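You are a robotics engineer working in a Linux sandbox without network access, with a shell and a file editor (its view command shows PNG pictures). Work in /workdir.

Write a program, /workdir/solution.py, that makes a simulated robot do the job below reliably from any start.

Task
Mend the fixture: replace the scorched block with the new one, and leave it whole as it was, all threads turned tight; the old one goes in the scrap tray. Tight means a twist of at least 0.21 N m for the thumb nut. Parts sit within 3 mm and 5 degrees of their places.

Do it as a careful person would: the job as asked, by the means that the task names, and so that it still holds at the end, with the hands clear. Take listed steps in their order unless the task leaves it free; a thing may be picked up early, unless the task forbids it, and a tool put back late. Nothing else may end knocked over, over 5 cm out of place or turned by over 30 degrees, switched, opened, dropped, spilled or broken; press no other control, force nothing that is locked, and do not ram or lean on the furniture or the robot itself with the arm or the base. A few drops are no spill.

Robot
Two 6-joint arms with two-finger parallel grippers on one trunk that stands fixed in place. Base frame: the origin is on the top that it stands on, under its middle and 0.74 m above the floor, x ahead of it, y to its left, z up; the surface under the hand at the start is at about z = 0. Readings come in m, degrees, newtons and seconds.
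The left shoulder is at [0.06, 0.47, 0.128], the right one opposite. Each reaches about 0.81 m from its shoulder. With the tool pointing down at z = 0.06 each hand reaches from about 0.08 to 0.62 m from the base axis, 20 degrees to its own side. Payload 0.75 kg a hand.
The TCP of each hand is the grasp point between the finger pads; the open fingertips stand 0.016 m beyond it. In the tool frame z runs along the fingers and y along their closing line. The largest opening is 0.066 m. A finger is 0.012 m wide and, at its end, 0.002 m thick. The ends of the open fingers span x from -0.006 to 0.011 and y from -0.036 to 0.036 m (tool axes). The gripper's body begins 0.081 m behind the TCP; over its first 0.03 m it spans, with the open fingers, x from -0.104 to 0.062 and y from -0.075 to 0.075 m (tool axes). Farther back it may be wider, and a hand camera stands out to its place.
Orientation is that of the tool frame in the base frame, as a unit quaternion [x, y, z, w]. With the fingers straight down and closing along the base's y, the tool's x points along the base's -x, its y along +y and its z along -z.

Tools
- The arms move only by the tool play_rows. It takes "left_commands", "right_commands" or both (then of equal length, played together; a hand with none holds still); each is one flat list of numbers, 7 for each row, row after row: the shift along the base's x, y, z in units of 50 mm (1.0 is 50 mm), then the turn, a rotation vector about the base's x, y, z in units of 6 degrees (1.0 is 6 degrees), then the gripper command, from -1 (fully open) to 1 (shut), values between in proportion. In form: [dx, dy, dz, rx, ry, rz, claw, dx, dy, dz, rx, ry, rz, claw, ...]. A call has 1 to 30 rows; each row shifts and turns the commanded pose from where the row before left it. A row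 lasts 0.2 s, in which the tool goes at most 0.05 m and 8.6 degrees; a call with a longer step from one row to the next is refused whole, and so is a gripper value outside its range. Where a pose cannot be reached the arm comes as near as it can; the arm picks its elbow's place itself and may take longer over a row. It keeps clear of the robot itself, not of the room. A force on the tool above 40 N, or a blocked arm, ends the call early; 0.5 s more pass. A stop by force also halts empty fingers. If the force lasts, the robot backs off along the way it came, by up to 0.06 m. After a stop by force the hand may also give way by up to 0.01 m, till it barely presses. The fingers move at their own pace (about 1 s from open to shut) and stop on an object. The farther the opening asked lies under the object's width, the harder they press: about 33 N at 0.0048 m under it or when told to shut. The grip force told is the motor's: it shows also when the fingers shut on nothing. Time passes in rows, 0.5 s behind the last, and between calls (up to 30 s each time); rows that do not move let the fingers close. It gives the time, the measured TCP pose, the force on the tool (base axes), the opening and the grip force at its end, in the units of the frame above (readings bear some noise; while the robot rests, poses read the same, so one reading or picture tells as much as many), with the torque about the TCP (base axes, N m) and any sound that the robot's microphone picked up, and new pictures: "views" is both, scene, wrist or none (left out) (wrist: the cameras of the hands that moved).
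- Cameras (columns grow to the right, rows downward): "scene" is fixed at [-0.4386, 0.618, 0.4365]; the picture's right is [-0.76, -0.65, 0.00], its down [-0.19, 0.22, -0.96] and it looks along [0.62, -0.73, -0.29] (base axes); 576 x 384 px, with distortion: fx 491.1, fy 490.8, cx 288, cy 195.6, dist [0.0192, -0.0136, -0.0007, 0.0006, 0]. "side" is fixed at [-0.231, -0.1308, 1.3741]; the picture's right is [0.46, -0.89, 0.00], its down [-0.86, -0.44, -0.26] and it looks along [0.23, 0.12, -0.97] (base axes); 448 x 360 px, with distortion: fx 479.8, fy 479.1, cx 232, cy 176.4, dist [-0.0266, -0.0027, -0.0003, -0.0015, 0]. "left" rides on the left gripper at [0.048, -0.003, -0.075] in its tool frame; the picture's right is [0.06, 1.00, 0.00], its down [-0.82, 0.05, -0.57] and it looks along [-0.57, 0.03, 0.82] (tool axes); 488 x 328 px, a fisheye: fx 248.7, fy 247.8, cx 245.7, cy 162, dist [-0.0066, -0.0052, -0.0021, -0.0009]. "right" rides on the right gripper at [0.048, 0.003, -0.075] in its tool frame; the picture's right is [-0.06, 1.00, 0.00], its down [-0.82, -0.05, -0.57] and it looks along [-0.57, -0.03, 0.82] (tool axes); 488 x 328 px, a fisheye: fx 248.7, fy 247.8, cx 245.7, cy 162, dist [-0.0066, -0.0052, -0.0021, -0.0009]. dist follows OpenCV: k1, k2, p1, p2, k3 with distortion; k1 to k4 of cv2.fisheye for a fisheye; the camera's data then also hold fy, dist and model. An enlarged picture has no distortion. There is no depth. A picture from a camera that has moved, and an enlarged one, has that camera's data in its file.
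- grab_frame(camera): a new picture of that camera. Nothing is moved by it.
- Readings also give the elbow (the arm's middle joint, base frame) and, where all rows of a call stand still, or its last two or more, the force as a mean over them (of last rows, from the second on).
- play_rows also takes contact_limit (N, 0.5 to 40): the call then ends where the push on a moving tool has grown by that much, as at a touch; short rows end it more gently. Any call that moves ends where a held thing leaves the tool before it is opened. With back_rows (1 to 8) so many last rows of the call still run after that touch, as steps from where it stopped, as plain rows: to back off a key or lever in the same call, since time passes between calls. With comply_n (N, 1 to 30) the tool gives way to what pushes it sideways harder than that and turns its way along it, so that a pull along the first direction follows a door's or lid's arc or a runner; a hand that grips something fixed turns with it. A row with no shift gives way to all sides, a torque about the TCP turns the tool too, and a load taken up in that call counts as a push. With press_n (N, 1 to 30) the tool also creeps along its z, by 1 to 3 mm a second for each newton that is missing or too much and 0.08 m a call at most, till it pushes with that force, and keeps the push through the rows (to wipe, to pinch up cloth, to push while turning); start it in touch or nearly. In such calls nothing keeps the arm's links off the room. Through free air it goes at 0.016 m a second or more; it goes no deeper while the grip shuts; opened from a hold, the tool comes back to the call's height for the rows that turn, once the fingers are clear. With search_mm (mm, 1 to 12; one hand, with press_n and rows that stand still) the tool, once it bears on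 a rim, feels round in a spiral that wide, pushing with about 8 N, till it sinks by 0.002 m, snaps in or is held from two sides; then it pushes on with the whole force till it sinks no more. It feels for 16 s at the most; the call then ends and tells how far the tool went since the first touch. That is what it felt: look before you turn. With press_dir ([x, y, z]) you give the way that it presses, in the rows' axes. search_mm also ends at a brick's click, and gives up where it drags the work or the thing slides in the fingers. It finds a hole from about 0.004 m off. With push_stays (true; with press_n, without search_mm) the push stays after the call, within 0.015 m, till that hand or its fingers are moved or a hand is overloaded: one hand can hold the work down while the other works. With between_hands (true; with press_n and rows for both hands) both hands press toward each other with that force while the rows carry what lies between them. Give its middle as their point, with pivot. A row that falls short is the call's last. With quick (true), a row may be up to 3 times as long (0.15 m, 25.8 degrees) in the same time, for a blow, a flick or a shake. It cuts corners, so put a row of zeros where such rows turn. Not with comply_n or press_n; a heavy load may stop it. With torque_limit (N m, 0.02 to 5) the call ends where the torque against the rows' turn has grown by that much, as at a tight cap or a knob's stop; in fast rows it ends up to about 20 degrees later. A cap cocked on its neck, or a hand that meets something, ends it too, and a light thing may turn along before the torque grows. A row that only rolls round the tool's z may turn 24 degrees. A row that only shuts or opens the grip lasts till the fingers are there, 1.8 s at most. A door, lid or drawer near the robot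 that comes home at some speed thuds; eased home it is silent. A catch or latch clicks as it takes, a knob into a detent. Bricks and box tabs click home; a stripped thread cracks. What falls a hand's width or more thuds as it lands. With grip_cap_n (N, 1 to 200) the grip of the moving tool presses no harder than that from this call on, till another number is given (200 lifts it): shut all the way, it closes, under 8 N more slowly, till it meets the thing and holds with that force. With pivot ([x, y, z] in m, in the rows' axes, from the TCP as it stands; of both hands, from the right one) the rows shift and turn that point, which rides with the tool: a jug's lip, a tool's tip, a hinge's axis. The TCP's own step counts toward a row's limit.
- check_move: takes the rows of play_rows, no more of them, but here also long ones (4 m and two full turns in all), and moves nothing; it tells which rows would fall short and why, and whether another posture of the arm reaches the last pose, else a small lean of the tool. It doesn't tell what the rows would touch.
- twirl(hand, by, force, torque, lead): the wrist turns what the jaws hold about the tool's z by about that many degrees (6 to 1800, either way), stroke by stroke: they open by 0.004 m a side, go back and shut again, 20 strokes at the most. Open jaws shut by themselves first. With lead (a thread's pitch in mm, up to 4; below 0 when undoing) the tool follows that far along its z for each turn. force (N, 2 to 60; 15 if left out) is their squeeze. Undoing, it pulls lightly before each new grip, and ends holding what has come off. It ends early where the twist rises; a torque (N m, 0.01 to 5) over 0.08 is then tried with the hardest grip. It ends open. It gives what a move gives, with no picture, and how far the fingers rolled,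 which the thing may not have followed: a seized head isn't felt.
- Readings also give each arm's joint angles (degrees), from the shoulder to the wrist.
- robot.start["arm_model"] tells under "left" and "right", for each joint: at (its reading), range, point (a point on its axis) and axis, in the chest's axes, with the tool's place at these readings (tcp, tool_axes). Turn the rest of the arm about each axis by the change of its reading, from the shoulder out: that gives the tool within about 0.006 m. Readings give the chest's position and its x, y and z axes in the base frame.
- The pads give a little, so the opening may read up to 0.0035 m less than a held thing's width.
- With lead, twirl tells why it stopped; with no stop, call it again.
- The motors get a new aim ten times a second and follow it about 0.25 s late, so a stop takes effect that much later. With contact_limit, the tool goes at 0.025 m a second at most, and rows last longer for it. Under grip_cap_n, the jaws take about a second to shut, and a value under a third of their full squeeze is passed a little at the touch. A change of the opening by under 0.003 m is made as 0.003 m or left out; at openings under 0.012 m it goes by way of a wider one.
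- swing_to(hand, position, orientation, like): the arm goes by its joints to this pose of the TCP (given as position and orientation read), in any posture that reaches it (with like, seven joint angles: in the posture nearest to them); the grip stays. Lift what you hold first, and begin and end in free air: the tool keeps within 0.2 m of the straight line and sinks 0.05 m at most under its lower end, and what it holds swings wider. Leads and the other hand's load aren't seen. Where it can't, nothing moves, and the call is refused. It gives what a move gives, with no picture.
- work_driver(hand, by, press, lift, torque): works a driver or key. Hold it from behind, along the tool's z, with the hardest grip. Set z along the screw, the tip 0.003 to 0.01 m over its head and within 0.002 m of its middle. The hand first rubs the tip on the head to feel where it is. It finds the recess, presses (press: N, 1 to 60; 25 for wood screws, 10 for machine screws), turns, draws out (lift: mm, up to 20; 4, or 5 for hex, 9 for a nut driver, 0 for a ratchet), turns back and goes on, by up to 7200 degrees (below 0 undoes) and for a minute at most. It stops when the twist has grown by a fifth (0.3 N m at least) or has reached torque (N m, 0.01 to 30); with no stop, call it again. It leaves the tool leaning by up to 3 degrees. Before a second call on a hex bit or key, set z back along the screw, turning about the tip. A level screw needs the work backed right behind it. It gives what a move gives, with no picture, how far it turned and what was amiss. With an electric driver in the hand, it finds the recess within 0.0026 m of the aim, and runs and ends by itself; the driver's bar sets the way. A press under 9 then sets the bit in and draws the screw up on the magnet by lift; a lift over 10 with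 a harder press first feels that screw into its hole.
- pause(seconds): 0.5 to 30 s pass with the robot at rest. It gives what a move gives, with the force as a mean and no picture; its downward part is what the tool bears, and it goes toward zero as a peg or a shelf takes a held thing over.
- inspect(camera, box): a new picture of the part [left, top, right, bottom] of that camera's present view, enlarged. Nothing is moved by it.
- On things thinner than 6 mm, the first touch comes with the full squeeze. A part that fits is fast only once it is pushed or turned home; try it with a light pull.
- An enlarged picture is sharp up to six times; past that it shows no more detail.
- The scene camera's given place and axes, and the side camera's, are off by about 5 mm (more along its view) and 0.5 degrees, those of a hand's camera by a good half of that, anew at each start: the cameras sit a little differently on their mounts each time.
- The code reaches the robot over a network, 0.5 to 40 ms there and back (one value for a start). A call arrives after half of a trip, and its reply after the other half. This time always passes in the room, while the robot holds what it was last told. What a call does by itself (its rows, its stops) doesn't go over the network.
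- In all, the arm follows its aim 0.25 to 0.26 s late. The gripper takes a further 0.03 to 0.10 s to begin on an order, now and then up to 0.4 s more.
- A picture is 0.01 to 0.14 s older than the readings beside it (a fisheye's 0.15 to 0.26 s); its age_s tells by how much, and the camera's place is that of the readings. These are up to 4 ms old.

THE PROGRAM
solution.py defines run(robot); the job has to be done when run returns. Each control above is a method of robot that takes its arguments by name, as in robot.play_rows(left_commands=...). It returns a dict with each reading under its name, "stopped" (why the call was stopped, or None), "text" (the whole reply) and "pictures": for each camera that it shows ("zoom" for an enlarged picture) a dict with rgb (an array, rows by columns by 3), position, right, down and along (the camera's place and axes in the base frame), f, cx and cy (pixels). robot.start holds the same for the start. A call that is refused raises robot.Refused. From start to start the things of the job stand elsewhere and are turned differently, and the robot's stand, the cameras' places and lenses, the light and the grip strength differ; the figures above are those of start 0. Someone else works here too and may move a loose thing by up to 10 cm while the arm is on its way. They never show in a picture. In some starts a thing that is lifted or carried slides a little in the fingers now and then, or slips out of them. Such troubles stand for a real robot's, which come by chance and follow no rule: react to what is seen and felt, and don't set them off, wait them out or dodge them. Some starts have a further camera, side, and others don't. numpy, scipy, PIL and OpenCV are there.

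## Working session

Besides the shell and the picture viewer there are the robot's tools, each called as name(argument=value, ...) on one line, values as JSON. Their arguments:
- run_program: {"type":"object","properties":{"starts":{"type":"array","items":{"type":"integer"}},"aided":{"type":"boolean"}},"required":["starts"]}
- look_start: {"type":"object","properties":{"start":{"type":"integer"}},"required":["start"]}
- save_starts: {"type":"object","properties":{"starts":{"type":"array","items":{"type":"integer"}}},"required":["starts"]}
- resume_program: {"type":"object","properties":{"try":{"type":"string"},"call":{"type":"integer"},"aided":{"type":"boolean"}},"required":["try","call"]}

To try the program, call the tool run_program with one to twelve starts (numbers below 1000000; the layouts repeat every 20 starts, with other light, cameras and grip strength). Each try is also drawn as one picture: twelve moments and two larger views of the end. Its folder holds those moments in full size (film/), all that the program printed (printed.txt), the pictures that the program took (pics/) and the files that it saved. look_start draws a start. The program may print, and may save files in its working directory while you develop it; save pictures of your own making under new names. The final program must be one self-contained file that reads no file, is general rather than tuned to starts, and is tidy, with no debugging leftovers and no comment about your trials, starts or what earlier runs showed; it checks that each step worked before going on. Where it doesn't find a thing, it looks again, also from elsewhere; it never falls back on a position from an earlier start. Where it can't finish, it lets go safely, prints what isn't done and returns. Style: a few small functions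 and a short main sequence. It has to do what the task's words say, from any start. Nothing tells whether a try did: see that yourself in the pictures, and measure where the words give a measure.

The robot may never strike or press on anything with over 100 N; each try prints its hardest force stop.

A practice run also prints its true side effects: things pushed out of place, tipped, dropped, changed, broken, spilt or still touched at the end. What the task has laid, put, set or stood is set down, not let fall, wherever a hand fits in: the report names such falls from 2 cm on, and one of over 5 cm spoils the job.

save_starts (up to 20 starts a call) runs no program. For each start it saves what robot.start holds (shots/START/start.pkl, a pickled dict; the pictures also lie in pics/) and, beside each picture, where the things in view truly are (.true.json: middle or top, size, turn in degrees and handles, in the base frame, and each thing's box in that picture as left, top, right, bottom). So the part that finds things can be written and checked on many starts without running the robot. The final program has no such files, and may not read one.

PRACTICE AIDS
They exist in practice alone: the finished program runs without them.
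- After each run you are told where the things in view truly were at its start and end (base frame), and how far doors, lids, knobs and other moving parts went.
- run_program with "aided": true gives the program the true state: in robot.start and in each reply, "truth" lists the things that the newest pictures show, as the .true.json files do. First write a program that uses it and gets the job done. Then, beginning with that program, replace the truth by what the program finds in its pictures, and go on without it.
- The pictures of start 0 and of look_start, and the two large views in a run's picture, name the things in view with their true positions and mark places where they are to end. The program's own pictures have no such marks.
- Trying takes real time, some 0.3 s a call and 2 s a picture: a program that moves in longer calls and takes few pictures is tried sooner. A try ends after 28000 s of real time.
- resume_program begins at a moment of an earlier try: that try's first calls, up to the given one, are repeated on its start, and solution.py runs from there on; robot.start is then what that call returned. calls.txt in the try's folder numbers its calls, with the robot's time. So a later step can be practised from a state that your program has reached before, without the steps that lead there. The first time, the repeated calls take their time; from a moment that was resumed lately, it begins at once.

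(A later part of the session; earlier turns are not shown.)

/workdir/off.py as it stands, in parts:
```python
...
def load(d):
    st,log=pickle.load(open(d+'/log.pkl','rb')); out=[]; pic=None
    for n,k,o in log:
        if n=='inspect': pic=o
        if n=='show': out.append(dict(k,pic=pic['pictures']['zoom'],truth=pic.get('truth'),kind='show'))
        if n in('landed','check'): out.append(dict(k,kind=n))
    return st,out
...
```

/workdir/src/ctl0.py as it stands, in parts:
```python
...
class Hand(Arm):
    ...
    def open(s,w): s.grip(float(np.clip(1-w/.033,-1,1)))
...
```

run_program(starts=[582,583,584,585,586,587,588,589,590,591,592,593])

```text
start 582: the program ran to its end; ended at 1231 s after 1083 calls; force stops 0; side effects: none; picture: runs/032_start582/film.png
truly, at the start (base frame, m): new block middle [0.299, 0.125, 0.016], turned -11.0 degrees; nest plate middle [0.22, -0.04, 0.073], turned -90.0 degrees; pressure bridge middle [0.22, -0.04, 0.099], turned -90.0 degrees; spacer sleeve middle [0.22, 0.028, 0.09], turned -90.0 degrees; thrust collar middle [0.22, 0.028, 0.121], turned -90.0 degrees; spacer sleeve middle [0.22, -0.108, 0.09], turned -90.0 degrees; thrust collar middle [0.22, -0.108, 0.121], turned -90.0 degrees; thumb nut middle [0.22, 0.028, 0.134], turned -90.0 degrees; thumb nut middle [0.22, -0.108, 0.134], turned -90.0 degrees; scorched block middle [0.22, -0.04, 0.06], turned -90.0 degrees; scrap bin top [0.291, -0.295, 0.004], turned -69.0 degrees; scrap tray middle [0.291, -0.295, 0.023], turned -69.0 degrees; leaflet middle [0.53, -0.076, 0.133], turned -92.0 degrees
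truly, at the end (base frame, m): new block middle [0.22, -0.04, 0.06], turned -90.0 degrees; nest plate middle [0.22, -0.04, 0.073], turned -90.0 degrees; pressure bridge middle [0.22, -0.04, 0.099], turned -90.0 degrees; spacer sleeve middle [0.221, 0.028, 0.09], turned -90.0 degrees; thrust collar middle [0.221, 0.028, 0.121], turned -90.0 degrees; spacer sleeve middle [0.22, -0.108, 0.09], turned -164.0 degrees; thrust collar middle [0.22, -0.108, 0.121], turned -90.0 degrees; thumb nut middle [0.22, 0.028, 0.134], turned -31.0 degrees; thumb nut middle [0.22, -0.108, 0.134], turned 31.0 degrees; scorched block middle [0.291, -0.291, 0.02], turned -159.0 degrees; scrap bin top [0.291, -0.295, 0.004], turned -69.0 degrees; scrap tray middle [0.291, -0.295, 0.023], turned -69.0 degrees
Mishap: the new block is not where it was
A nut is tightened with 0.51 N m.
A nut is tightened with 0.53 N m.

start 583: the program ran to its end; ended at 1220 s after 1072 calls; force stops 0; side effects: none; picture: runs/032_start583/film.png
truly, at the start (base frame, m): new block middle [0.2, 0.246, 0.016], turned -132.0 degrees; nest plate middle [0.17, 0.01, 0.073], turned -90.0 degrees; pressure bridge middle [0.17, 0.01, 0.099], turned -90.0 degrees; spacer sleeve middle [0.17, 0.078, 0.09], turned -90.0 degrees; thrust collar middle [0.17, 0.078, 0.121], turned -90.0 degrees; spacer sleeve middle [0.17, -0.058, 0.09], turned -90.0 degrees; thrust collar middle [0.17, -0.058, 0.121], turned -90.0 degrees; thumb nut middle [0.17, 0.078, 0.134], turned -90.0 degrees; thumb nut middle [0.17, -0.058, 0.134], turned -90.0 degrees; scorched block middle [0.17, 0.01, 0.06], turned -90.0 degrees; scrap bin top [0.183, -0.284, 0.004], turned -64.0 degrees; leaflet middle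 [0.396, 0.111, 0.133], turned -102.0 degrees; scrap tray middle [0.183, -0.284, 0.023], turned -64.0 degrees
truly, at the end (base frame, m): new block middle [0.17, 0.01, 0.06], turned -90.0 degrees; nest plate middle [0.171, 0.01, 0.073], turned -90.0 degrees; pressure bridge middle [0.171, 0.01, 0.099], turned -90.0 degrees; spacer sleeve middle [0.17, 0.078, 0.09], turned -90.0 degrees; thrust collar middle [0.171, 0.078, 0.121], turned -90.0 degrees; spacer sleeve middle [0.17, -0.058, 0.09], turned -93.0 degrees; thrust collar middle [0.17, -0.058, 0.121], turned -90.0 degrees; thumb nut middle [0.17, 0.078, 0.134], turned -5.0 degrees; thumb nut middle [0.17, -0.058, 0.134], turned 5.0 degrees; scorched block middle [0.183, -0.281, 0.02], turned -154.0 degrees; scrap bin top [0.183, -0.283, 0.004], turned -64.0 degrees; scrap tray middle [0.183, -0.283, 0.023], turned -64.0 degrees; leaflet middle [0.396, 0.111, 0.133], turned -102.0 degrees
A nut is tightened with 0.51 N m.
A nut is tightened with 0.51 N m.

start 584: the program ran to its end; ended at 1192 s after 1095 calls; force stops 0; side effects: none; picture: runs/032_start584/film.png
truly, at the start (base frame, m): new block middle [0.162, 0.212, 0.016], turned 123.0 degrees; nest plate middle [0.17, 0.01, 0.073], turned -90.0 degrees; pressure bridge middle [0.17, 0.01, 0.099], turned -90.0 degrees; spacer sleeve middle [0.17, 0.078, 0.09], turned -90.0 degrees; thrust collar middle [0.17, 0.078, 0.121], turned -90.0 degrees; spacer sleeve middle [0.17, -0.058, 0.09], turned -90.0 degrees; thrust collar middle [0.17, -0.058, 0.121], turned -90.0 degrees; thumb nut middle [0.17, 0.078, 0.134], turned -90.0 degrees; thumb nut middle [0.17, -0.058, 0.134], turned -90.0 degrees; scorched block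 middle [0.17, 0.01, 0.06], turned -90.0 degrees; scrap bin top [0.228, -0.249, 0.004], turned -71.0 degrees; leaflet middle [0.459, 0.034, 0.133], turned -92.0 degrees; scrap tray middle [0.228, -0.249, 0.023], turned -71.0 degrees
truly, at the end (base frame, m): new block middle [0.17, 0.01, 0.06], turned 90.0 degrees; nest plate middle [0.171, 0.009, 0.073], turned -90.0 degrees; pressure bridge middle [0.17, 0.01, 0.099], turned -90.0 degrees; spacer sleeve middle [0.17, 0.078, 0.09], turned -90.0 degrees; thrust collar middle [0.17, 0.078, 0.121], turned -90.0 degrees; spacer sleeve middle [0.17, -0.058, 0.09], turned -90.0 degrees; thrust collar middle [0.17, -0.058, 0.121], turned -90.0 degrees; thumb nut middle [0.17, 0.078, 0.134], turned -15.0 degrees; thumb nut middle [0.17, -0.058, 0.134], turned -7.0 degrees; scorched block middle [0.228, -0.249, 0.02], turned -161.0 degrees; scrap bin top [0.228, -0.249, 0.004], turned -71.0 degrees; scrap tray middle [0.228, -0.249, 0.023], turned -71.0 degrees
Mishap: the collar is not where it was
A nut is tightened with 0.61 N m.
A nut is tightened with 0.58 N m.

start 585: the program ran to its end; ended at 1238 s after 1099 calls; force stops 0; side effects: none; picture: runs/032_start585/film.png
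truly, at the start (base frame, m): new block middle [0.243, 0.146, 0.016], turned -104.0 degrees; nest plate middle [0.17, 0.01, 0.073], turned -90.0 degrees; pressure bridge middle [0.17, 0.01, 0.099], turned -90.0 degrees; spacer sleeve middle [0.17, 0.078, 0.09], turned -90.0 degrees; thrust collar middle [0.17, 0.078, 0.121], turned -90.0 degrees; spacer sleeve middle [0.17, -0.058, 0.09], turned -90.0 degrees; thrust collar middle [0.17, -0.058, 0.121], turned -90.0 degrees; thumb nut middle [0.17, 0.078, 0.134], turned -90.0 degrees; thumb nut middle [0.17, -0.058, 0.134], turned -90.0 degrees; scorched block middle [0.17, 0.01, 0.06], turned -90.0 degrees; scrap bin top [0.134, -0.25, 0.004], turned -122.0 degrees; leaflet middle [0.461, 0.009, 0.133], turned -77.0 degrees; scrap tray middle [0.134, -0.25, 0.023], turned -122.0 degrees
truly, at the end (base frame, m): new block middle [0.17, 0.01, 0.06], turned -90.0 degrees; nest plate middle [0.17, 0.009, 0.073], turned -90.0 degrees; pressure bridge middle [0.171, 0.01, 0.099], turned -90.0 degrees; spacer sleeve middle [0.17, 0.078, 0.09], turned -90.0 degrees; thrust collar middle [0.17, 0.078, 0.121], turned -91.0 degrees; spacer sleeve middle [0.17, -0.058, 0.09], turned -90.0 degrees; thrust collar middle [0.17, -0.058, 0.121], turned -90.0 degrees; thumb nut middle [0.17, 0.078, 0.134], turned -19.0 degrees; thumb nut middle [0.17, -0.058, 0.134], turned 3.0 degrees; scorched block middle [0.135, -0.247, 0.02], turned -32.0 degrees; scrap bin top [0.134, -0.25, 0.004], turned -122.0 degrees; scrap tray middle [0.134, -0.25, 0.023], turned -122.0 degrees
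A nut is tightened with 0.50 N m.
A nut is tightened with 0.40 N m.

start 586: the program ran to its end; ended at 1443 s after 1324 calls; force stops 0; side effects: none; picture: runs/032_start586/film.png
truly, at the start (base frame, m): new block middle [0.127, 0.26, 0.016], turned 149.0 degrees; nest plate middle [0.22, 0.06, 0.073], turned -90.0 degrees; pressure bridge middle [0.22, 0.06, 0.099], turned -90.0 degrees; spacer sleeve middle [0.22, 0.128, 0.09], turned -90.0 degrees; thrust collar middle [0.22, 0.128, 0.121], turned -90.0 degrees; spacer sleeve middle [0.22, -0.008, 0.09], turned -90.0 degrees; thrust collar middle [0.22, -0.008, 0.121], turned -90.0 degrees; thumb nut middle [0.22, 0.128, 0.134], turned -90.0 degrees; thumb nut middle [0.22, -0.008, 0.134], turned -90.0 degrees; scorched block middle [0.22, 0.06, 0.06], turned -90.0 degrees; scrap bin top [0.316, -0.248, 0.004], turned -92.0 degrees; leaflet middle [0.495, 0.108, 0.133], turned -72.0 degrees; scrap tray middle [0.316, -0.248, 0.023], turned -92.0 degrees
truly, at the end (base frame, m): new block middle [0.22, 0.06, 0.06], turned 90.0 degrees; nest plate middle [0.221, 0.059, 0.073], turned -90.0 degrees; pressure bridge middle [0.22, 0.06, 0.099], turned -90.0 degrees; spacer sleeve middle [0.22, 0.128, 0.09], turned -90.0 degrees; thrust collar middle [0.221, 0.128, 0.121], turned -103.0 degrees; spacer sleeve middle [0.22, -0.008, 0.09], turned -90.0 degrees; thrust collar middle [0.22, -0.008, 0.121], turned -90.0 degrees; thumb nut middle [0.22, 0.128, 0.134], turned -131.0 degrees; thumb nut middle [0.22, -0.008, 0.134], turned 71.0 degrees; scorched block middle [0.316, -0.241, 0.02], turned -2.0 degrees; scrap bin top [0.316, -0.247, 0.004], turned -92.0 degrees;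 scrap tray middle [0.316, -0.247, 0.023], turned -92.0 degrees
Mishap: the bridge does not go down to its seat
A nut is tightened with 0.53 N m.
A nut is tightened with 0.50 N m.

start 587: the program ran to its end; ended at 1448 s after 1335 calls; force stops 0; side effects: none; picture: runs/032_start587/film.png
truly, at the start (base frame, m): new block middle [0.191, 0.307, 0.016], turned 81.0 degrees; nest plate middle [0.22, -0.04, 0.073], turned -90.0 degrees; pressure bridge middle [0.22, -0.04, 0.099], turned -90.0 degrees; spacer sleeve middle [0.22, 0.028, 0.09], turned -90.0 degrees; thrust collar middle [0.22, 0.028, 0.121], turned -90.0 degrees; spacer sleeve middle [0.22, -0.108, 0.09], turned -90.0 degrees; thrust collar middle [0.22, -0.108, 0.121], turned -90.0 degrees; thumb nut middle [0.22, 0.028, 0.134], turned -90.0 degrees; thumb nut middle [0.22, -0.108, 0.134], turned -90.0 degrees; scorched block middle [0.22, -0.04, 0.06], turned -90.0 degrees; scrap bin top [0.243, -0.383, 0.004], turned -52.0 degrees; scrap tray middle [0.243, -0.383, 0.023], turned -52.0 degrees; leaflet middle [0.499, 0.09, 0.133], turned -103.0 degrees
truly, at the end (base frame, m): new block middle [0.22, -0.04, 0.06], turned 90.0 degrees; nest plate middle [0.22, -0.04, 0.073], turned -90.0 degrees; pressure bridge middle [0.22, -0.04, 0.099], turned -90.0 degrees; spacer sleeve middle [0.221, 0.028, 0.09], turned -90.0 degrees; thrust collar middle [0.221, 0.028, 0.121], turned -90.0 degrees; spacer sleeve middle [0.22, -0.108, 0.09], turned -90.0 degrees; thrust collar middle [0.22, -0.107, 0.121], turned -91.0 degrees; thumb nut middle [0.22, 0.028, 0.134], turned -17.0 degrees; thumb nut middle [0.22, -0.108, 0.134], turned -14.0 degrees; scorched block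 middle [0.242, -0.38, 0.02], turned -142.0 degrees; scrap bin top [0.242, -0.383, 0.004], turned -52.0 degrees; scrap tray middle [0.242, -0.383, 0.023], turned -52.0 degrees
Mishap: the bridge does not go down to its seat
Mishap: the bridge is not where it was
A nut is tightened with 0.53 N m.
A nut is tightened with 0.62 N m.

start 588: the program ran to its end; ended at 1333 s after 1208 calls; force stops 0; side effects: none; picture: runs/032_start588/film.png
truly, at the start (base frame, m): new block middle [0.141, 0.233, 0.016], turned 21.0 degrees; nest plate middle [0.17, 0.01, 0.073], turned -90.0 degrees; pressure bridge middle [0.17, 0.01, 0.099], turned -90.0 degrees; spacer sleeve middle [0.17, 0.078, 0.09], turned -90.0 degrees; thrust collar middle [0.17, 0.078, 0.121], turned -90.0 degrees; spacer sleeve middle [0.17, -0.058, 0.09], turned -90.0 degrees; thrust collar middle [0.17, -0.058, 0.121], turned -90.0 degrees; thumb nut middle [0.17, 0.078, 0.134], turned -90.0 degrees; thumb nut middle [0.17, -0.058, 0.134], turned -90.0 degrees; scorched block middle [0.17, 0.01, 0.06], turned -90.0 degrees; scrap bin top [0.218, -0.261, 0.004], turned -79.0 degrees; leaflet middle [0.446, 0.164, 0.133], turned -98.0 degrees; scrap tray middle [0.218, -0.261, 0.023], turned -79.0 degrees
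truly, at the end (base frame, m): new block middle [0.17, 0.01, 0.06], turned -90.0 degrees; nest plate middle [0.171, 0.01, 0.073], turned -90.0 degrees; pressure bridge middle [0.17, 0.01, 0.099], turned -90.0 degrees; spacer sleeve middle [0.17, 0.078, 0.09], turned -90.0 degrees; thrust collar middle [0.17, 0.078, 0.121], turned -90.0 degrees; spacer sleeve middle [0.17, -0.058, 0.09], turned -90.0 degrees; thrust collar middle [0.17, -0.058, 0.121], turned -90.0 degrees; thumb nut middle [0.17, 0.078, 0.134], turned -3.0 degrees; thumb nut middle [0.17, -0.058, 0.134], turned 19.0 degrees; scorched block middle [0.218, -0.26, 0.02], turned -169.0 degrees; scrap bin top [0.218, -0.261, 0.004], turned -79.0 degrees; scrap tray middle [0.218, -0.261, 0.023], turned -79.0 degrees; leaflet middle [0.446, 0.164, 0.133], turned -98.0 degrees
Mishap: stopped in row 6 (left hand): the held thing left the tool; the commanded pose is now the measured one
A nut is tightened with 0.52 N m.
A nut is tightened with 0.54 N m.

start 589: the program ran to its end; ended at 1219 s after 1109 calls; force stops 0; side effects: none; picture: runs/032_start589/film.png
truly, at the start (base frame, m): new block middle [0.276, 0.12, 0.016], turned -103.0 degrees; nest plate middle [0.22, -0.09, 0.073], turned -90.0 degrees; pressure bridge middle [0.22, -0.09, 0.099], turned -90.0 degrees; spacer sleeve middle [0.22, -0.022, 0.09], turned -90.0 degrees; thrust collar middle [0.22, -0.022, 0.121], turned -90.0 degrees; spacer sleeve middle [0.22, -0.158, 0.09], turned -90.0 degrees; thrust collar middle [0.22, -0.158, 0.121], turned -90.0 degrees; thumb nut middle [0.22, -0.022, 0.134], turned -90.0 degrees; thumb nut middle [0.22, -0.158, 0.134], turned -90.0 degrees; scorched block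 middle [0.22, -0.09, 0.06], turned -90.0 degrees; scrap bin top [0.298, -0.377, 0.004], turned -120.0 degrees; scrap tray middle [0.298, -0.377, 0.023], turned -120.0 degrees; leaflet middle [0.533, -0.001, 0.133], turned -95.0 degrees
truly, at the end (base frame, m): new block middle [0.22, -0.09, 0.06], turned -90.0 degrees; nest plate middle [0.22, -0.089, 0.073], turned -90.0 degrees; pressure bridge middle [0.22, -0.09, 0.099], turned -90.0 degrees; spacer sleeve middle [0.22, -0.022, 0.09], turned -90.0 degrees; thrust collar middle [0.22, -0.022, 0.121], turned -90.0 degrees; spacer sleeve middle [0.22, -0.158, 0.09], turned -90.0 degrees; thrust collar middle [0.221, -0.158, 0.121], turned -91.0 degrees; thumb nut middle [0.22, -0.022, 0.134], turned -62.0 degrees; thumb nut middle [0.22, -0.158, 0.134], turned 20.0 degrees; scorched block middle [0.3, -0.375, 0.02], turned -30.0 degrees; scrap bin top [0.298, -0.377, 0.004], turned -120.0 degrees; scrap tray middle [0.298, -0.377, 0.023], turned -120.0 degrees
Mishap: the plate is not where it was
A nut is tightened with 0.61 N m.
A nut is tightened with 0.53 N m.

start 590: the program ran to its end; ended at 1147 s after 1042 calls; force stops 0; side effects: none; picture: runs/032_start590/film.png
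truly, at the start (base frame, m): new block middle [0.187, 0.269, 0.016], turned 125.0 degrees; nest plate middle [0.22, 0.06, 0.073], turned -90.0 degrees; pressure bridge middle [0.22, 0.06, 0.099], turned -90.0 degrees; thrust collar middle [0.22, 0.128, 0.121], turned -90.0 degrees; spacer sleeve middle [0.22, -0.008, 0.09], turned -90.0 degrees; thrust collar middle [0.22, -0.008, 0.121], turned -90.0 degrees; thumb nut middle [0.22, 0.128, 0.134], turned -90.0 degrees; thumb nut middle [0.22, -0.008, 0.134], turned -90.0 degrees; scorched block middle [0.22, 0.06, 0.06], turned -90.0 degrees; scrap bin top [0.216, -0.242, 0.004], turned -63.0 degrees; leaflet middle [0.435, 0.17, 0.133], turned -96.0 degrees; scrap tray middle [0.216, -0.242, 0.023], turned -63.0 degrees
truly, at the end (base frame, m): new block middle [0.22, 0.06, 0.06], turned 90.0 degrees; nest plate middle [0.221, 0.059, 0.073], turned -90.0 degrees; pressure bridge middle [0.22, 0.06, 0.099], turned -90.0 degrees; thrust collar middle [0.221, 0.128, 0.121], turned -90.0 degrees; spacer sleeve middle [0.22, -0.008, 0.09], turned -90.0 degrees; thrust collar middle [0.22, -0.008, 0.121], turned -90.0 degrees; thumb nut middle [0.22, 0.128, 0.134], turned -41.0 degrees; thumb nut middle [0.22, -0.008, 0.134], turned 19.0 degrees; scorched block middle [0.217, -0.245, 0.02], turned -154.0 degrees; scrap bin top [0.216, -0.242, 0.004], turned -63.0 degrees; scrap tray middle [0.216, -0.242, 0.023], turned -63.0 degrees; leaflet middle [0.435, 0.17, 0.133], turned -96.0 degrees
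A nut is tightened with 0.63 N m.
A nut is tightened with 0.51 N m.

start 591: the program ran to its end; ended at 1296 s after 1185 calls; force stops 0; side effects: none; picture: runs/032_start591/film.png
truly, at the start (base frame, m): new block middle [0.238, 0.178, 0.016], turned 61.0 degrees; nest plate middle [0.17, 0.01, 0.073], turned -90.0 degrees; pressure bridge middle [0.17, 0.01, 0.099], turned -90.0 degrees; spacer sleeve middle [0.17, 0.078, 0.09], turned -90.0 degrees; thrust collar middle [0.17, 0.078, 0.121], turned -90.0 degrees; spacer sleeve middle [0.17, -0.058, 0.09], turned -90.0 degrees; thrust collar middle [0.17, -0.058, 0.121], turned -90.0 degrees; thumb nut middle [0.17, 0.078, 0.134], turned -90.0 degrees; thumb nut middle [0.17, -0.058, 0.134], turned -90.0 degrees; scorched block middle [0.17, 0.01, 0.06], turned -90.0 degrees; scrap bin top [0.189, -0.25, 0.004], turned -83.0 degrees; leaflet middle [0.442, -0.041, 0.133], turned -96.0 degrees; scrap tray middle [0.189, -0.25, 0.023], turned -83.0 degrees
truly, at the end (base frame, m): new block middle [0.17, 0.01, 0.06], turned 90.0 degrees; nest plate middle [0.171, 0.009, 0.073], turned -90.0 degrees; pressure bridge middle [0.17, 0.01, 0.099], turned -90.0 degrees; spacer sleeve middle [0.17, 0.078, 0.09], turned -90.0 degrees; thrust collar middle [0.17, 0.078, 0.121], turned -91.0 degrees; spacer sleeve middle [0.17, -0.058, 0.09], turned -90.0 degrees; thrust collar middle [0.171, -0.058, 0.121], turned -90.0 degrees; thumb nut middle [0.17, 0.078, 0.134], turned -12.0 degrees; thumb nut middle [0.17, -0.058, 0.134], turned -7.0 degrees; scorched block middle [0.189, -0.249, 0.02], turned -172.0 degrees; scrap bin top [0.189, -0.25, 0.004], turned -83.0 degrees; scrap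 tray middle [0.189, -0.25, 0.023], turned -83.0 degrees
A nut is tightened with 0.66 N m.
A nut is tightened with 0.49 N m.

start 592: the program ran to its end; ended at 1150 s after 1034 calls; force stops 0; side effects: none; picture: runs/032_start592/film.png
truly, at the start (base frame, m): new block middle [0.254, 0.192, 0.016], turned 21.0 degrees; nest plate middle [0.22, 0.01, 0.073], turned -90.0 degrees; pressure bridge middle [0.22, 0.01, 0.099], turned -90.0 degrees; spacer sleeve middle [0.22, 0.078, 0.09], turned -90.0 degrees; thrust collar middle [0.22, 0.078, 0.121], turned -90.0 degrees; spacer sleeve middle [0.22, -0.058, 0.09], turned -90.0 degrees; thrust collar middle [0.22, -0.058, 0.121], turned -90.0 degrees; thumb nut middle [0.22, 0.078, 0.134], turned -90.0 degrees; thumb nut middle [0.22, -0.058, 0.134], turned -90.0 degrees; scorched block middle [0.22, 0.01, 0.06], turned -90.0 degrees; scrap bin top [0.294, -0.209, 0.004], turned -106.0 degrees; scrap tray middle [0.294, -0.209, 0.023], turned -106.0 degrees; leaflet middle [0.535, 0.118, 0.133], turned -91.0 degrees
truly, at the end (base frame, m): new block middle [0.22, 0.01, 0.06], turned 90.0 degrees; nest plate middle [0.221, 0.009, 0.073], turned -90.0 degrees; pressure bridge middle [0.221, 0.01, 0.099], turned -90.0 degrees; spacer sleeve middle [0.22, 0.078, 0.09], turned -105.0 degrees; thrust collar middle [0.221, 0.078, 0.121], turned -90.0 degrees; spacer sleeve middle [0.22, -0.058, 0.09], turned -90.0 degrees; thrust collar middle [0.22, -0.058, 0.121], turned -91.0 degrees; thumb nut middle [0.22, 0.078, 0.134], turned -11.0 degrees; thumb nut middle [0.22, -0.058, 0.134], turned 16.0 degrees; scorched block middle [0.295, -0.208, 0.02], turned -17.0 degrees;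 scrap bin top [0.294, -0.209, 0.004], turned -106.0 degrees; scrap tray middle [0.294, -0.209, 0.023], turned -106.0 degrees
A nut is tightened with 0.60 N m.
A nut is tightened with 0.50 N m.

start 593: the program ran to its end; ended at 1202 s after 1098 calls; force stops 0; side effects: none; picture: runs/032_start593/film.png
truly, at the start (base frame, m): new block middle [0.338, 0.191, 0.016], turned -124.0 degrees; nest plate middle [0.27, 0.01, 0.073], turned -90.0 degrees; pressure bridge middle [0.27, 0.01, 0.099], turned -90.0 degrees; spacer sleeve middle [0.27, 0.078, 0.09], turned -90.0 degrees; thrust collar middle [0.27, 0.078, 0.121], turned -90.0 degrees; spacer sleeve middle [0.27, -0.058, 0.09], turned -90.0 degrees; thrust collar middle [0.27, -0.058, 0.121], turned -90.0 degrees; thumb nut middle [0.27, 0.078, 0.134], turned -90.0 degrees; thumb nut middle [0.27, -0.058, 0.134], turned -90.0 degrees; scorched block middle [0.27, 0.01, 0.06], turned -90.0 degrees; scrap bin top [0.224, -0.273, 0.004], turned -82.0 degrees; scrap tray middle [0.224, -0.273, 0.023], turned -82.0 degrees; leaflet middle [0.556, -0.057, 0.133], turned -83.0 degrees
truly, at the end (base frame, m): new block middle [0.27, 0.01, 0.06], turned -90.0 degrees; nest plate middle [0.27, 0.01, 0.073], turned -90.0 degrees; pressure bridge middle [0.27, 0.01, 0.099], turned -90.0 degrees; spacer sleeve middle [0.271, 0.078, 0.09], turned -90.0 degrees; thrust collar middle [0.271, 0.078, 0.121], turned -92.0 degrees; spacer sleeve middle [0.27, -0.058, 0.09], turned -90.0 degrees; thrust collar middle [0.27, -0.058, 0.121], turned -91.0 degrees; thumb nut middle [0.27, 0.078, 0.134], turned -71.0 degrees; thumb nut middle [0.27, -0.058, 0.134], turned -32.0 degrees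; scorched block middle [0.221, -0.273, 0.02], turned -173.0 degrees; scrap bin top [0.224, -0.273, 0.004], turned -82.0 degrees; scrap tray middle [0.224, -0.273, 0.023], turned -82.0 degrees
A nut is tightened with 0.56 N m.
A nut is tightened with 0.52 N m.
```

```bash
cd /workdir; for s in 586 587; do ls runs/032_start$s/pics | grep zoom.png | sort -n | sed 's/_zoom.png//' | sed -n '62,125p' | tr '\n' ' '; echo; done; cat > tmp/mont2.py <<'E'
import sys,json,glob,numpy as np
from PIL import Image,ImageDraw
d=sys.argv[1]; lo=int(sys.argv[2]); hi=int(sys.argv[3])
fs=[f for f in sorted(glob.glob(d+'/pics/*_zoom.png'),key=lambda f:int(f.split('/')[-1].split('_')[0])) if lo<=int(f.split('/')[-1].split('_')[0])<=hi]
for f in fs:
    j=json.load(open(f[:-3]+'json')); j=j.get('camera',j) if 'position' not in j else j
    print(f.split('/')[-1][:4],(np.array(j['position'])*1e3).round(1),np.round(j['along'],3),'yaw %.1f'%np.degrees(np.arctan2(j['right'][1],j['right'][0])))
E
python3 tmp/mont2.py runs/032_start586 690 1010; python3 tmp/mont2.py runs/032_start587 690 1010
```

```text
590 625 636 639 644 648 651 687 695 698 703 707 710 718 725 731 738 744 752 759 766 775 782 792 808 811 813 823 825 827 834 836 838 848 850 862 873 899 906 908 916 919 924 928 931 939 945 953 977 985 988 993 997 1000 1019 1030 1033 1038 1042 1045 1063 1071 1074 1079 
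604 608 642 653 656 663 667 670 709 719 722 728 732 735 754 760 770 778 789 799 808 818 825 836 845 856 866 877 888 898 905 931 938 940 947 950 957 959 966 969 974 979 982 997 1005 1016 1035 1045 1048 1054 1058 1061 1081 1092 1095 1101 1105 1108 1126 1134 1137 1142 1146 1149 
695_ [258.9 344.8 183.4] [ 0.084 -0.605 -0.792] yaw 8.2
698_ [256.5 344.9 126.9] [ 0.088 -0.6   -0.795] yaw 8.8
703_ [256.2 346.  260.2] [ 0.07  -0.607 -0.792] yaw 7.6
707_ [207.3 101.  257. ] [ 0.058 -0.588 -0.806] yaw 8.0
710_ [208.8 104.6 224.4] [ 0.06  -0.599 -0.799] yaw 8.4
718_ [207.6 105.8 222.6] [ 0.057 -0.6   -0.798] yaw 8.5
725_ [207.4 106.9 222.8] [ 0.057 -0.606 -0.793] yaw 8.4
731_ [208.2 108.7 223.9] [ 0.056 -0.614 -0.787] yaw 8.4
738_ [208.  108.  223.2] [ 0.06  -0.623 -0.78 ] yaw 8.6
744_ [206.6 109.8 222.4] [ 0.059 -0.63  -0.774] yaw 8.5
752_ [208.1 110.7 222.6] [ 0.062 -0.638 -0.768] yaw 8.5
759_ [206.7 109.4 221.8] [ 0.061 -0.641 -0.765] yaw 8.5
766_ [206.6 112.4 221.4] [ 0.062 -0.647 -0.76 ] yaw 8.5
775_ [208.6 111.7 220.9] [ 0.062 -0.658 -0.751] yaw 8.4
782_ [205.5 111.6 221.3] [ 0.062 -0.663 -0.746] yaw 8.6
792_ [207.8 115.1 219.8] [ 0.068 -0.674 -0.736] yaw 8.8
808_ [207.7 112.9 196.5] [ 0.067 -0.69  -0.72 ] yaw 8.8
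811_ [207.7 113.  197. ] [ 0.067 -0.691 -0.72 ] yaw 8.8
813_ [207.8 113.3 197.9] [ 0.067 -0.691 -0.72 ] yaw 8.7
823_ [206.6 114.1 193.8] [ 0.078 -0.702 -0.708] yaw 8.9
825_ [206.7 114.2 194.5] [ 0.078 -0.702 -0.708] yaw 8.9
827_ [206.7 114.2 195. ] [ 0.078 -0.702 -0.707] yaw 8.9
834_ [206.8 115.2 197.1] [ 0.078 -0.712 -0.698] yaw 8.9
836_ [206.7 115.2 197.4] [ 0.079 -0.713 -0.697] yaw 8.9
838_ [206.7 115.3 197.6] [ 0.079 -0.713 -0.697] yaw 8.9
848_ [206.3 115.9 192.8] [ 0.083 -0.721 -0.688] yaw 8.9
850_ [206.3 116.  193.3] [ 0.083 -0.721 -0.688] yaw 8.9
862_ [206.4 116.6 191.9] [ 0.083 -0.725 -0.684] yaw 9.0
873_ [206.9 117.1 190.8] [ 0.082 -0.731 -0.677] yaw 9.0
899_ [253.2 369.5 128. ] [ 0.11  -0.721 -0.684] yaw 10.3
906_ [252.1 362.4 284.6] [ 0.096 -0.598 -0.796] yaw 8.9
908_ [252.3 362.2 285. ] [ 0.096 -0.599 -0.795] yaw 8.9
916_ [249.8 346.2 182.5] [ 0.093 -0.612 -0.785] yaw 8.5
919_ [251.  349.6 127.5] [ 0.106 -0.609 -0.786] yaw 9.5
924_ [250.9 350.  261.3] [ 0.098 -0.61  -0.786] yaw 9.5
928_ [199.8 100.7 255.4] [ 0.09  -0.593 -0.8  ] yaw 9.3
931_ [201.5 100.2 223.7] [ 0.086 -0.592 -0.801] yaw 9.4
939_ [203.3 102.5 225.1] [ 0.075 -0.594 -0.801] yaw 8.9
945_ [203.2 106.1 224.9] [ 0.078 -0.604 -0.793] yaw 8.9
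953_ [203.6 106.8 224.5] [ 0.076 -0.607 -0.791] yaw 8.8
977_ [205.6 105.3 208.6] [ 0.084 -0.617 -0.783] yaw 9.0
985_ [ 74.4 227.3 173.3] [ 0.068 -0.595 -0.801] yaw 8.6
988_ [ 78.8 232.6 113.3] [ 0.076 -0.595 -0.8  ] yaw 8.9
993_ [ 76.1 236.4 254.3] [ 0.06  -0.594 -0.802] yaw 8.2
997_ [208.2 168.6 249.1] [ 0.055 -0.572 -0.819] yaw 8.8
1000 [207.5 167.3 239.5] [ 0.071 -0.58  -0.811] yaw 8.8
709_ [216.8  72.5 197. ] [ 0.075 -0.576 -0.814] yaw 2.5
719_ [ -11.6 -223.7  182.4] [ 0.017  0.566 -0.824] yaw -178.8
722_ [ -11.6 -227.   125.5] [ 0.006  0.57  -0.821] yaw -177.8
728_ [ -12.6 -223.8  260.2] [ 0.026  0.568 -0.823] yaw -179.3
732_ [219.9 -83.9 257.7] [ 0.035  0.547 -0.836] yaw 179.7
735_ [219.  -84.3 228.4] [ 0.03   0.559 -0.829] yaw 179.7
754_ [219.4 -85.1 202.6] [ 0.017  0.554 -0.832] yaw 179.6
760_ [219.7 -84.5 203.3] [ 0.015  0.554 -0.833] yaw 179.8
770_ [219.2 -84.6 203.7] [ 0.019  0.558 -0.83 ] yaw 179.8
778_ [219.3 -83.9 202.4] [ 0.023  0.551 -0.834] yaw 179.8
789_ [218.6 -84.7 204. ] [ 0.024  0.554 -0.832] yaw 179.8
799_ [219.3 -83.5 201.5] [ 0.018  0.547 -0.837] yaw 179.9
808_ [218.5 -84.1 201.8] [ 0.025  0.546 -0.837] yaw 179.9
818_ [218.9 -83.8 202.1] [ 0.022  0.548 -0.836] yaw 179.8
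825_ [218.5 -83.7 201.3] [ 0.027  0.549 -0.835] yaw 179.9
836_ [218.8 -83.9 203.9] [ 0.024  0.549 -0.836] yaw 179.8
845_ [219.3 -83.5 200.9] [ 0.017  0.546 -0.837] yaw 179.9
856_ [218.9 -83.6 201. ] [ 0.021  0.547 -0.837] yaw 179.9
866_ [218.6 -83.  202.3] [ 0.026  0.541 -0.84 ] yaw 179.9
877_ [219.6 -82.6 203.9] [ 0.019  0.537 -0.843] yaw 179.6
888_ [219.8 -82.7 204.2] [ 0.012  0.539 -0.842] yaw 179.8
898_ [220.4 -81.7 202.3] [ 0.007  0.527 -0.85 ] yaw 179.9
905_ [219.8 -81.6 204.5] [ 0.014  0.526 -0.85 ] yaw 179.9
931_ [ -15.4 -220.9  135.6] [-0.003  0.547 -0.837] yaw -178.7
938_ [ -17.6 -239.9  280.8] [ 0.023  0.577 -0.816] yaw -179.4
940_ [ -17.6 -239.9  281.3] [ 0.022  0.579 -0.815] yaw -179.4
947_ [ -18.2 -233.6  178. ] [ 0.008  0.664 -0.748] yaw -178.6
950_ [ -17.3 -235.2  123.7] [ 0.006  0.659 -0.752] yaw -178.5
957_ [ -58.6 -225.4  277. ] [ 0.401  0.439 -0.804] yaw 140.5
959_ [ -58.6 -225.2  277.2] [ 0.401  0.439 -0.804] yaw 140.5
966_ [ -72.6 -214.1  179.9] [ 0.011  0.58  -0.815] yaw -178.2
969_ [ -70.6 -215.7  124. ] [ 0.003  0.579 -0.815] yaw -177.6
974_ [ -72.9 -214.6  259. ] [ 0.024  0.575 -0.818] yaw -178.9
979_ [216.7 -85.2 256.3] [ 0.043  0.55  -0.834] yaw 179.6
982_ [218.  -85.  224.7] [ 0.029  0.555 -0.832] yaw -179.9
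997_ [219.6 -85.1 204.2] [ 0.016  0.55  -0.835] yaw 179.9
1005 [218.8 -84.8 203.7] [ 0.023  0.55  -0.835] yaw 179.9
```

```bash
cd /workdir && md5sum solution.py tmp/solution_final_032.py && wc -l solution.py && ls runs | tail -15 && ls runs/032_start586 && cat runs/032_start586/printed.txt
```

```text
c7b4c97852296d9957529458f2b89a9c  solution.py
c7b4c97852296d9957529458f2b89a9c  tmp/solution_final_032.py
1505 solution.py
029_start581
030_start565
031_start565
032_start582
032_start583
032_start584
032_start585
032_start586
032_start587
032_start588
032_start589
032_start590
032_start591
032_start592
032_start593
calls.txt
film
film.png
pics
printed.txt
solution.py
Mishap: the bridge does not go down to its seat
A nut is tightened with 0.53 N m.
A nut is tightened with 0.50 N m.
```

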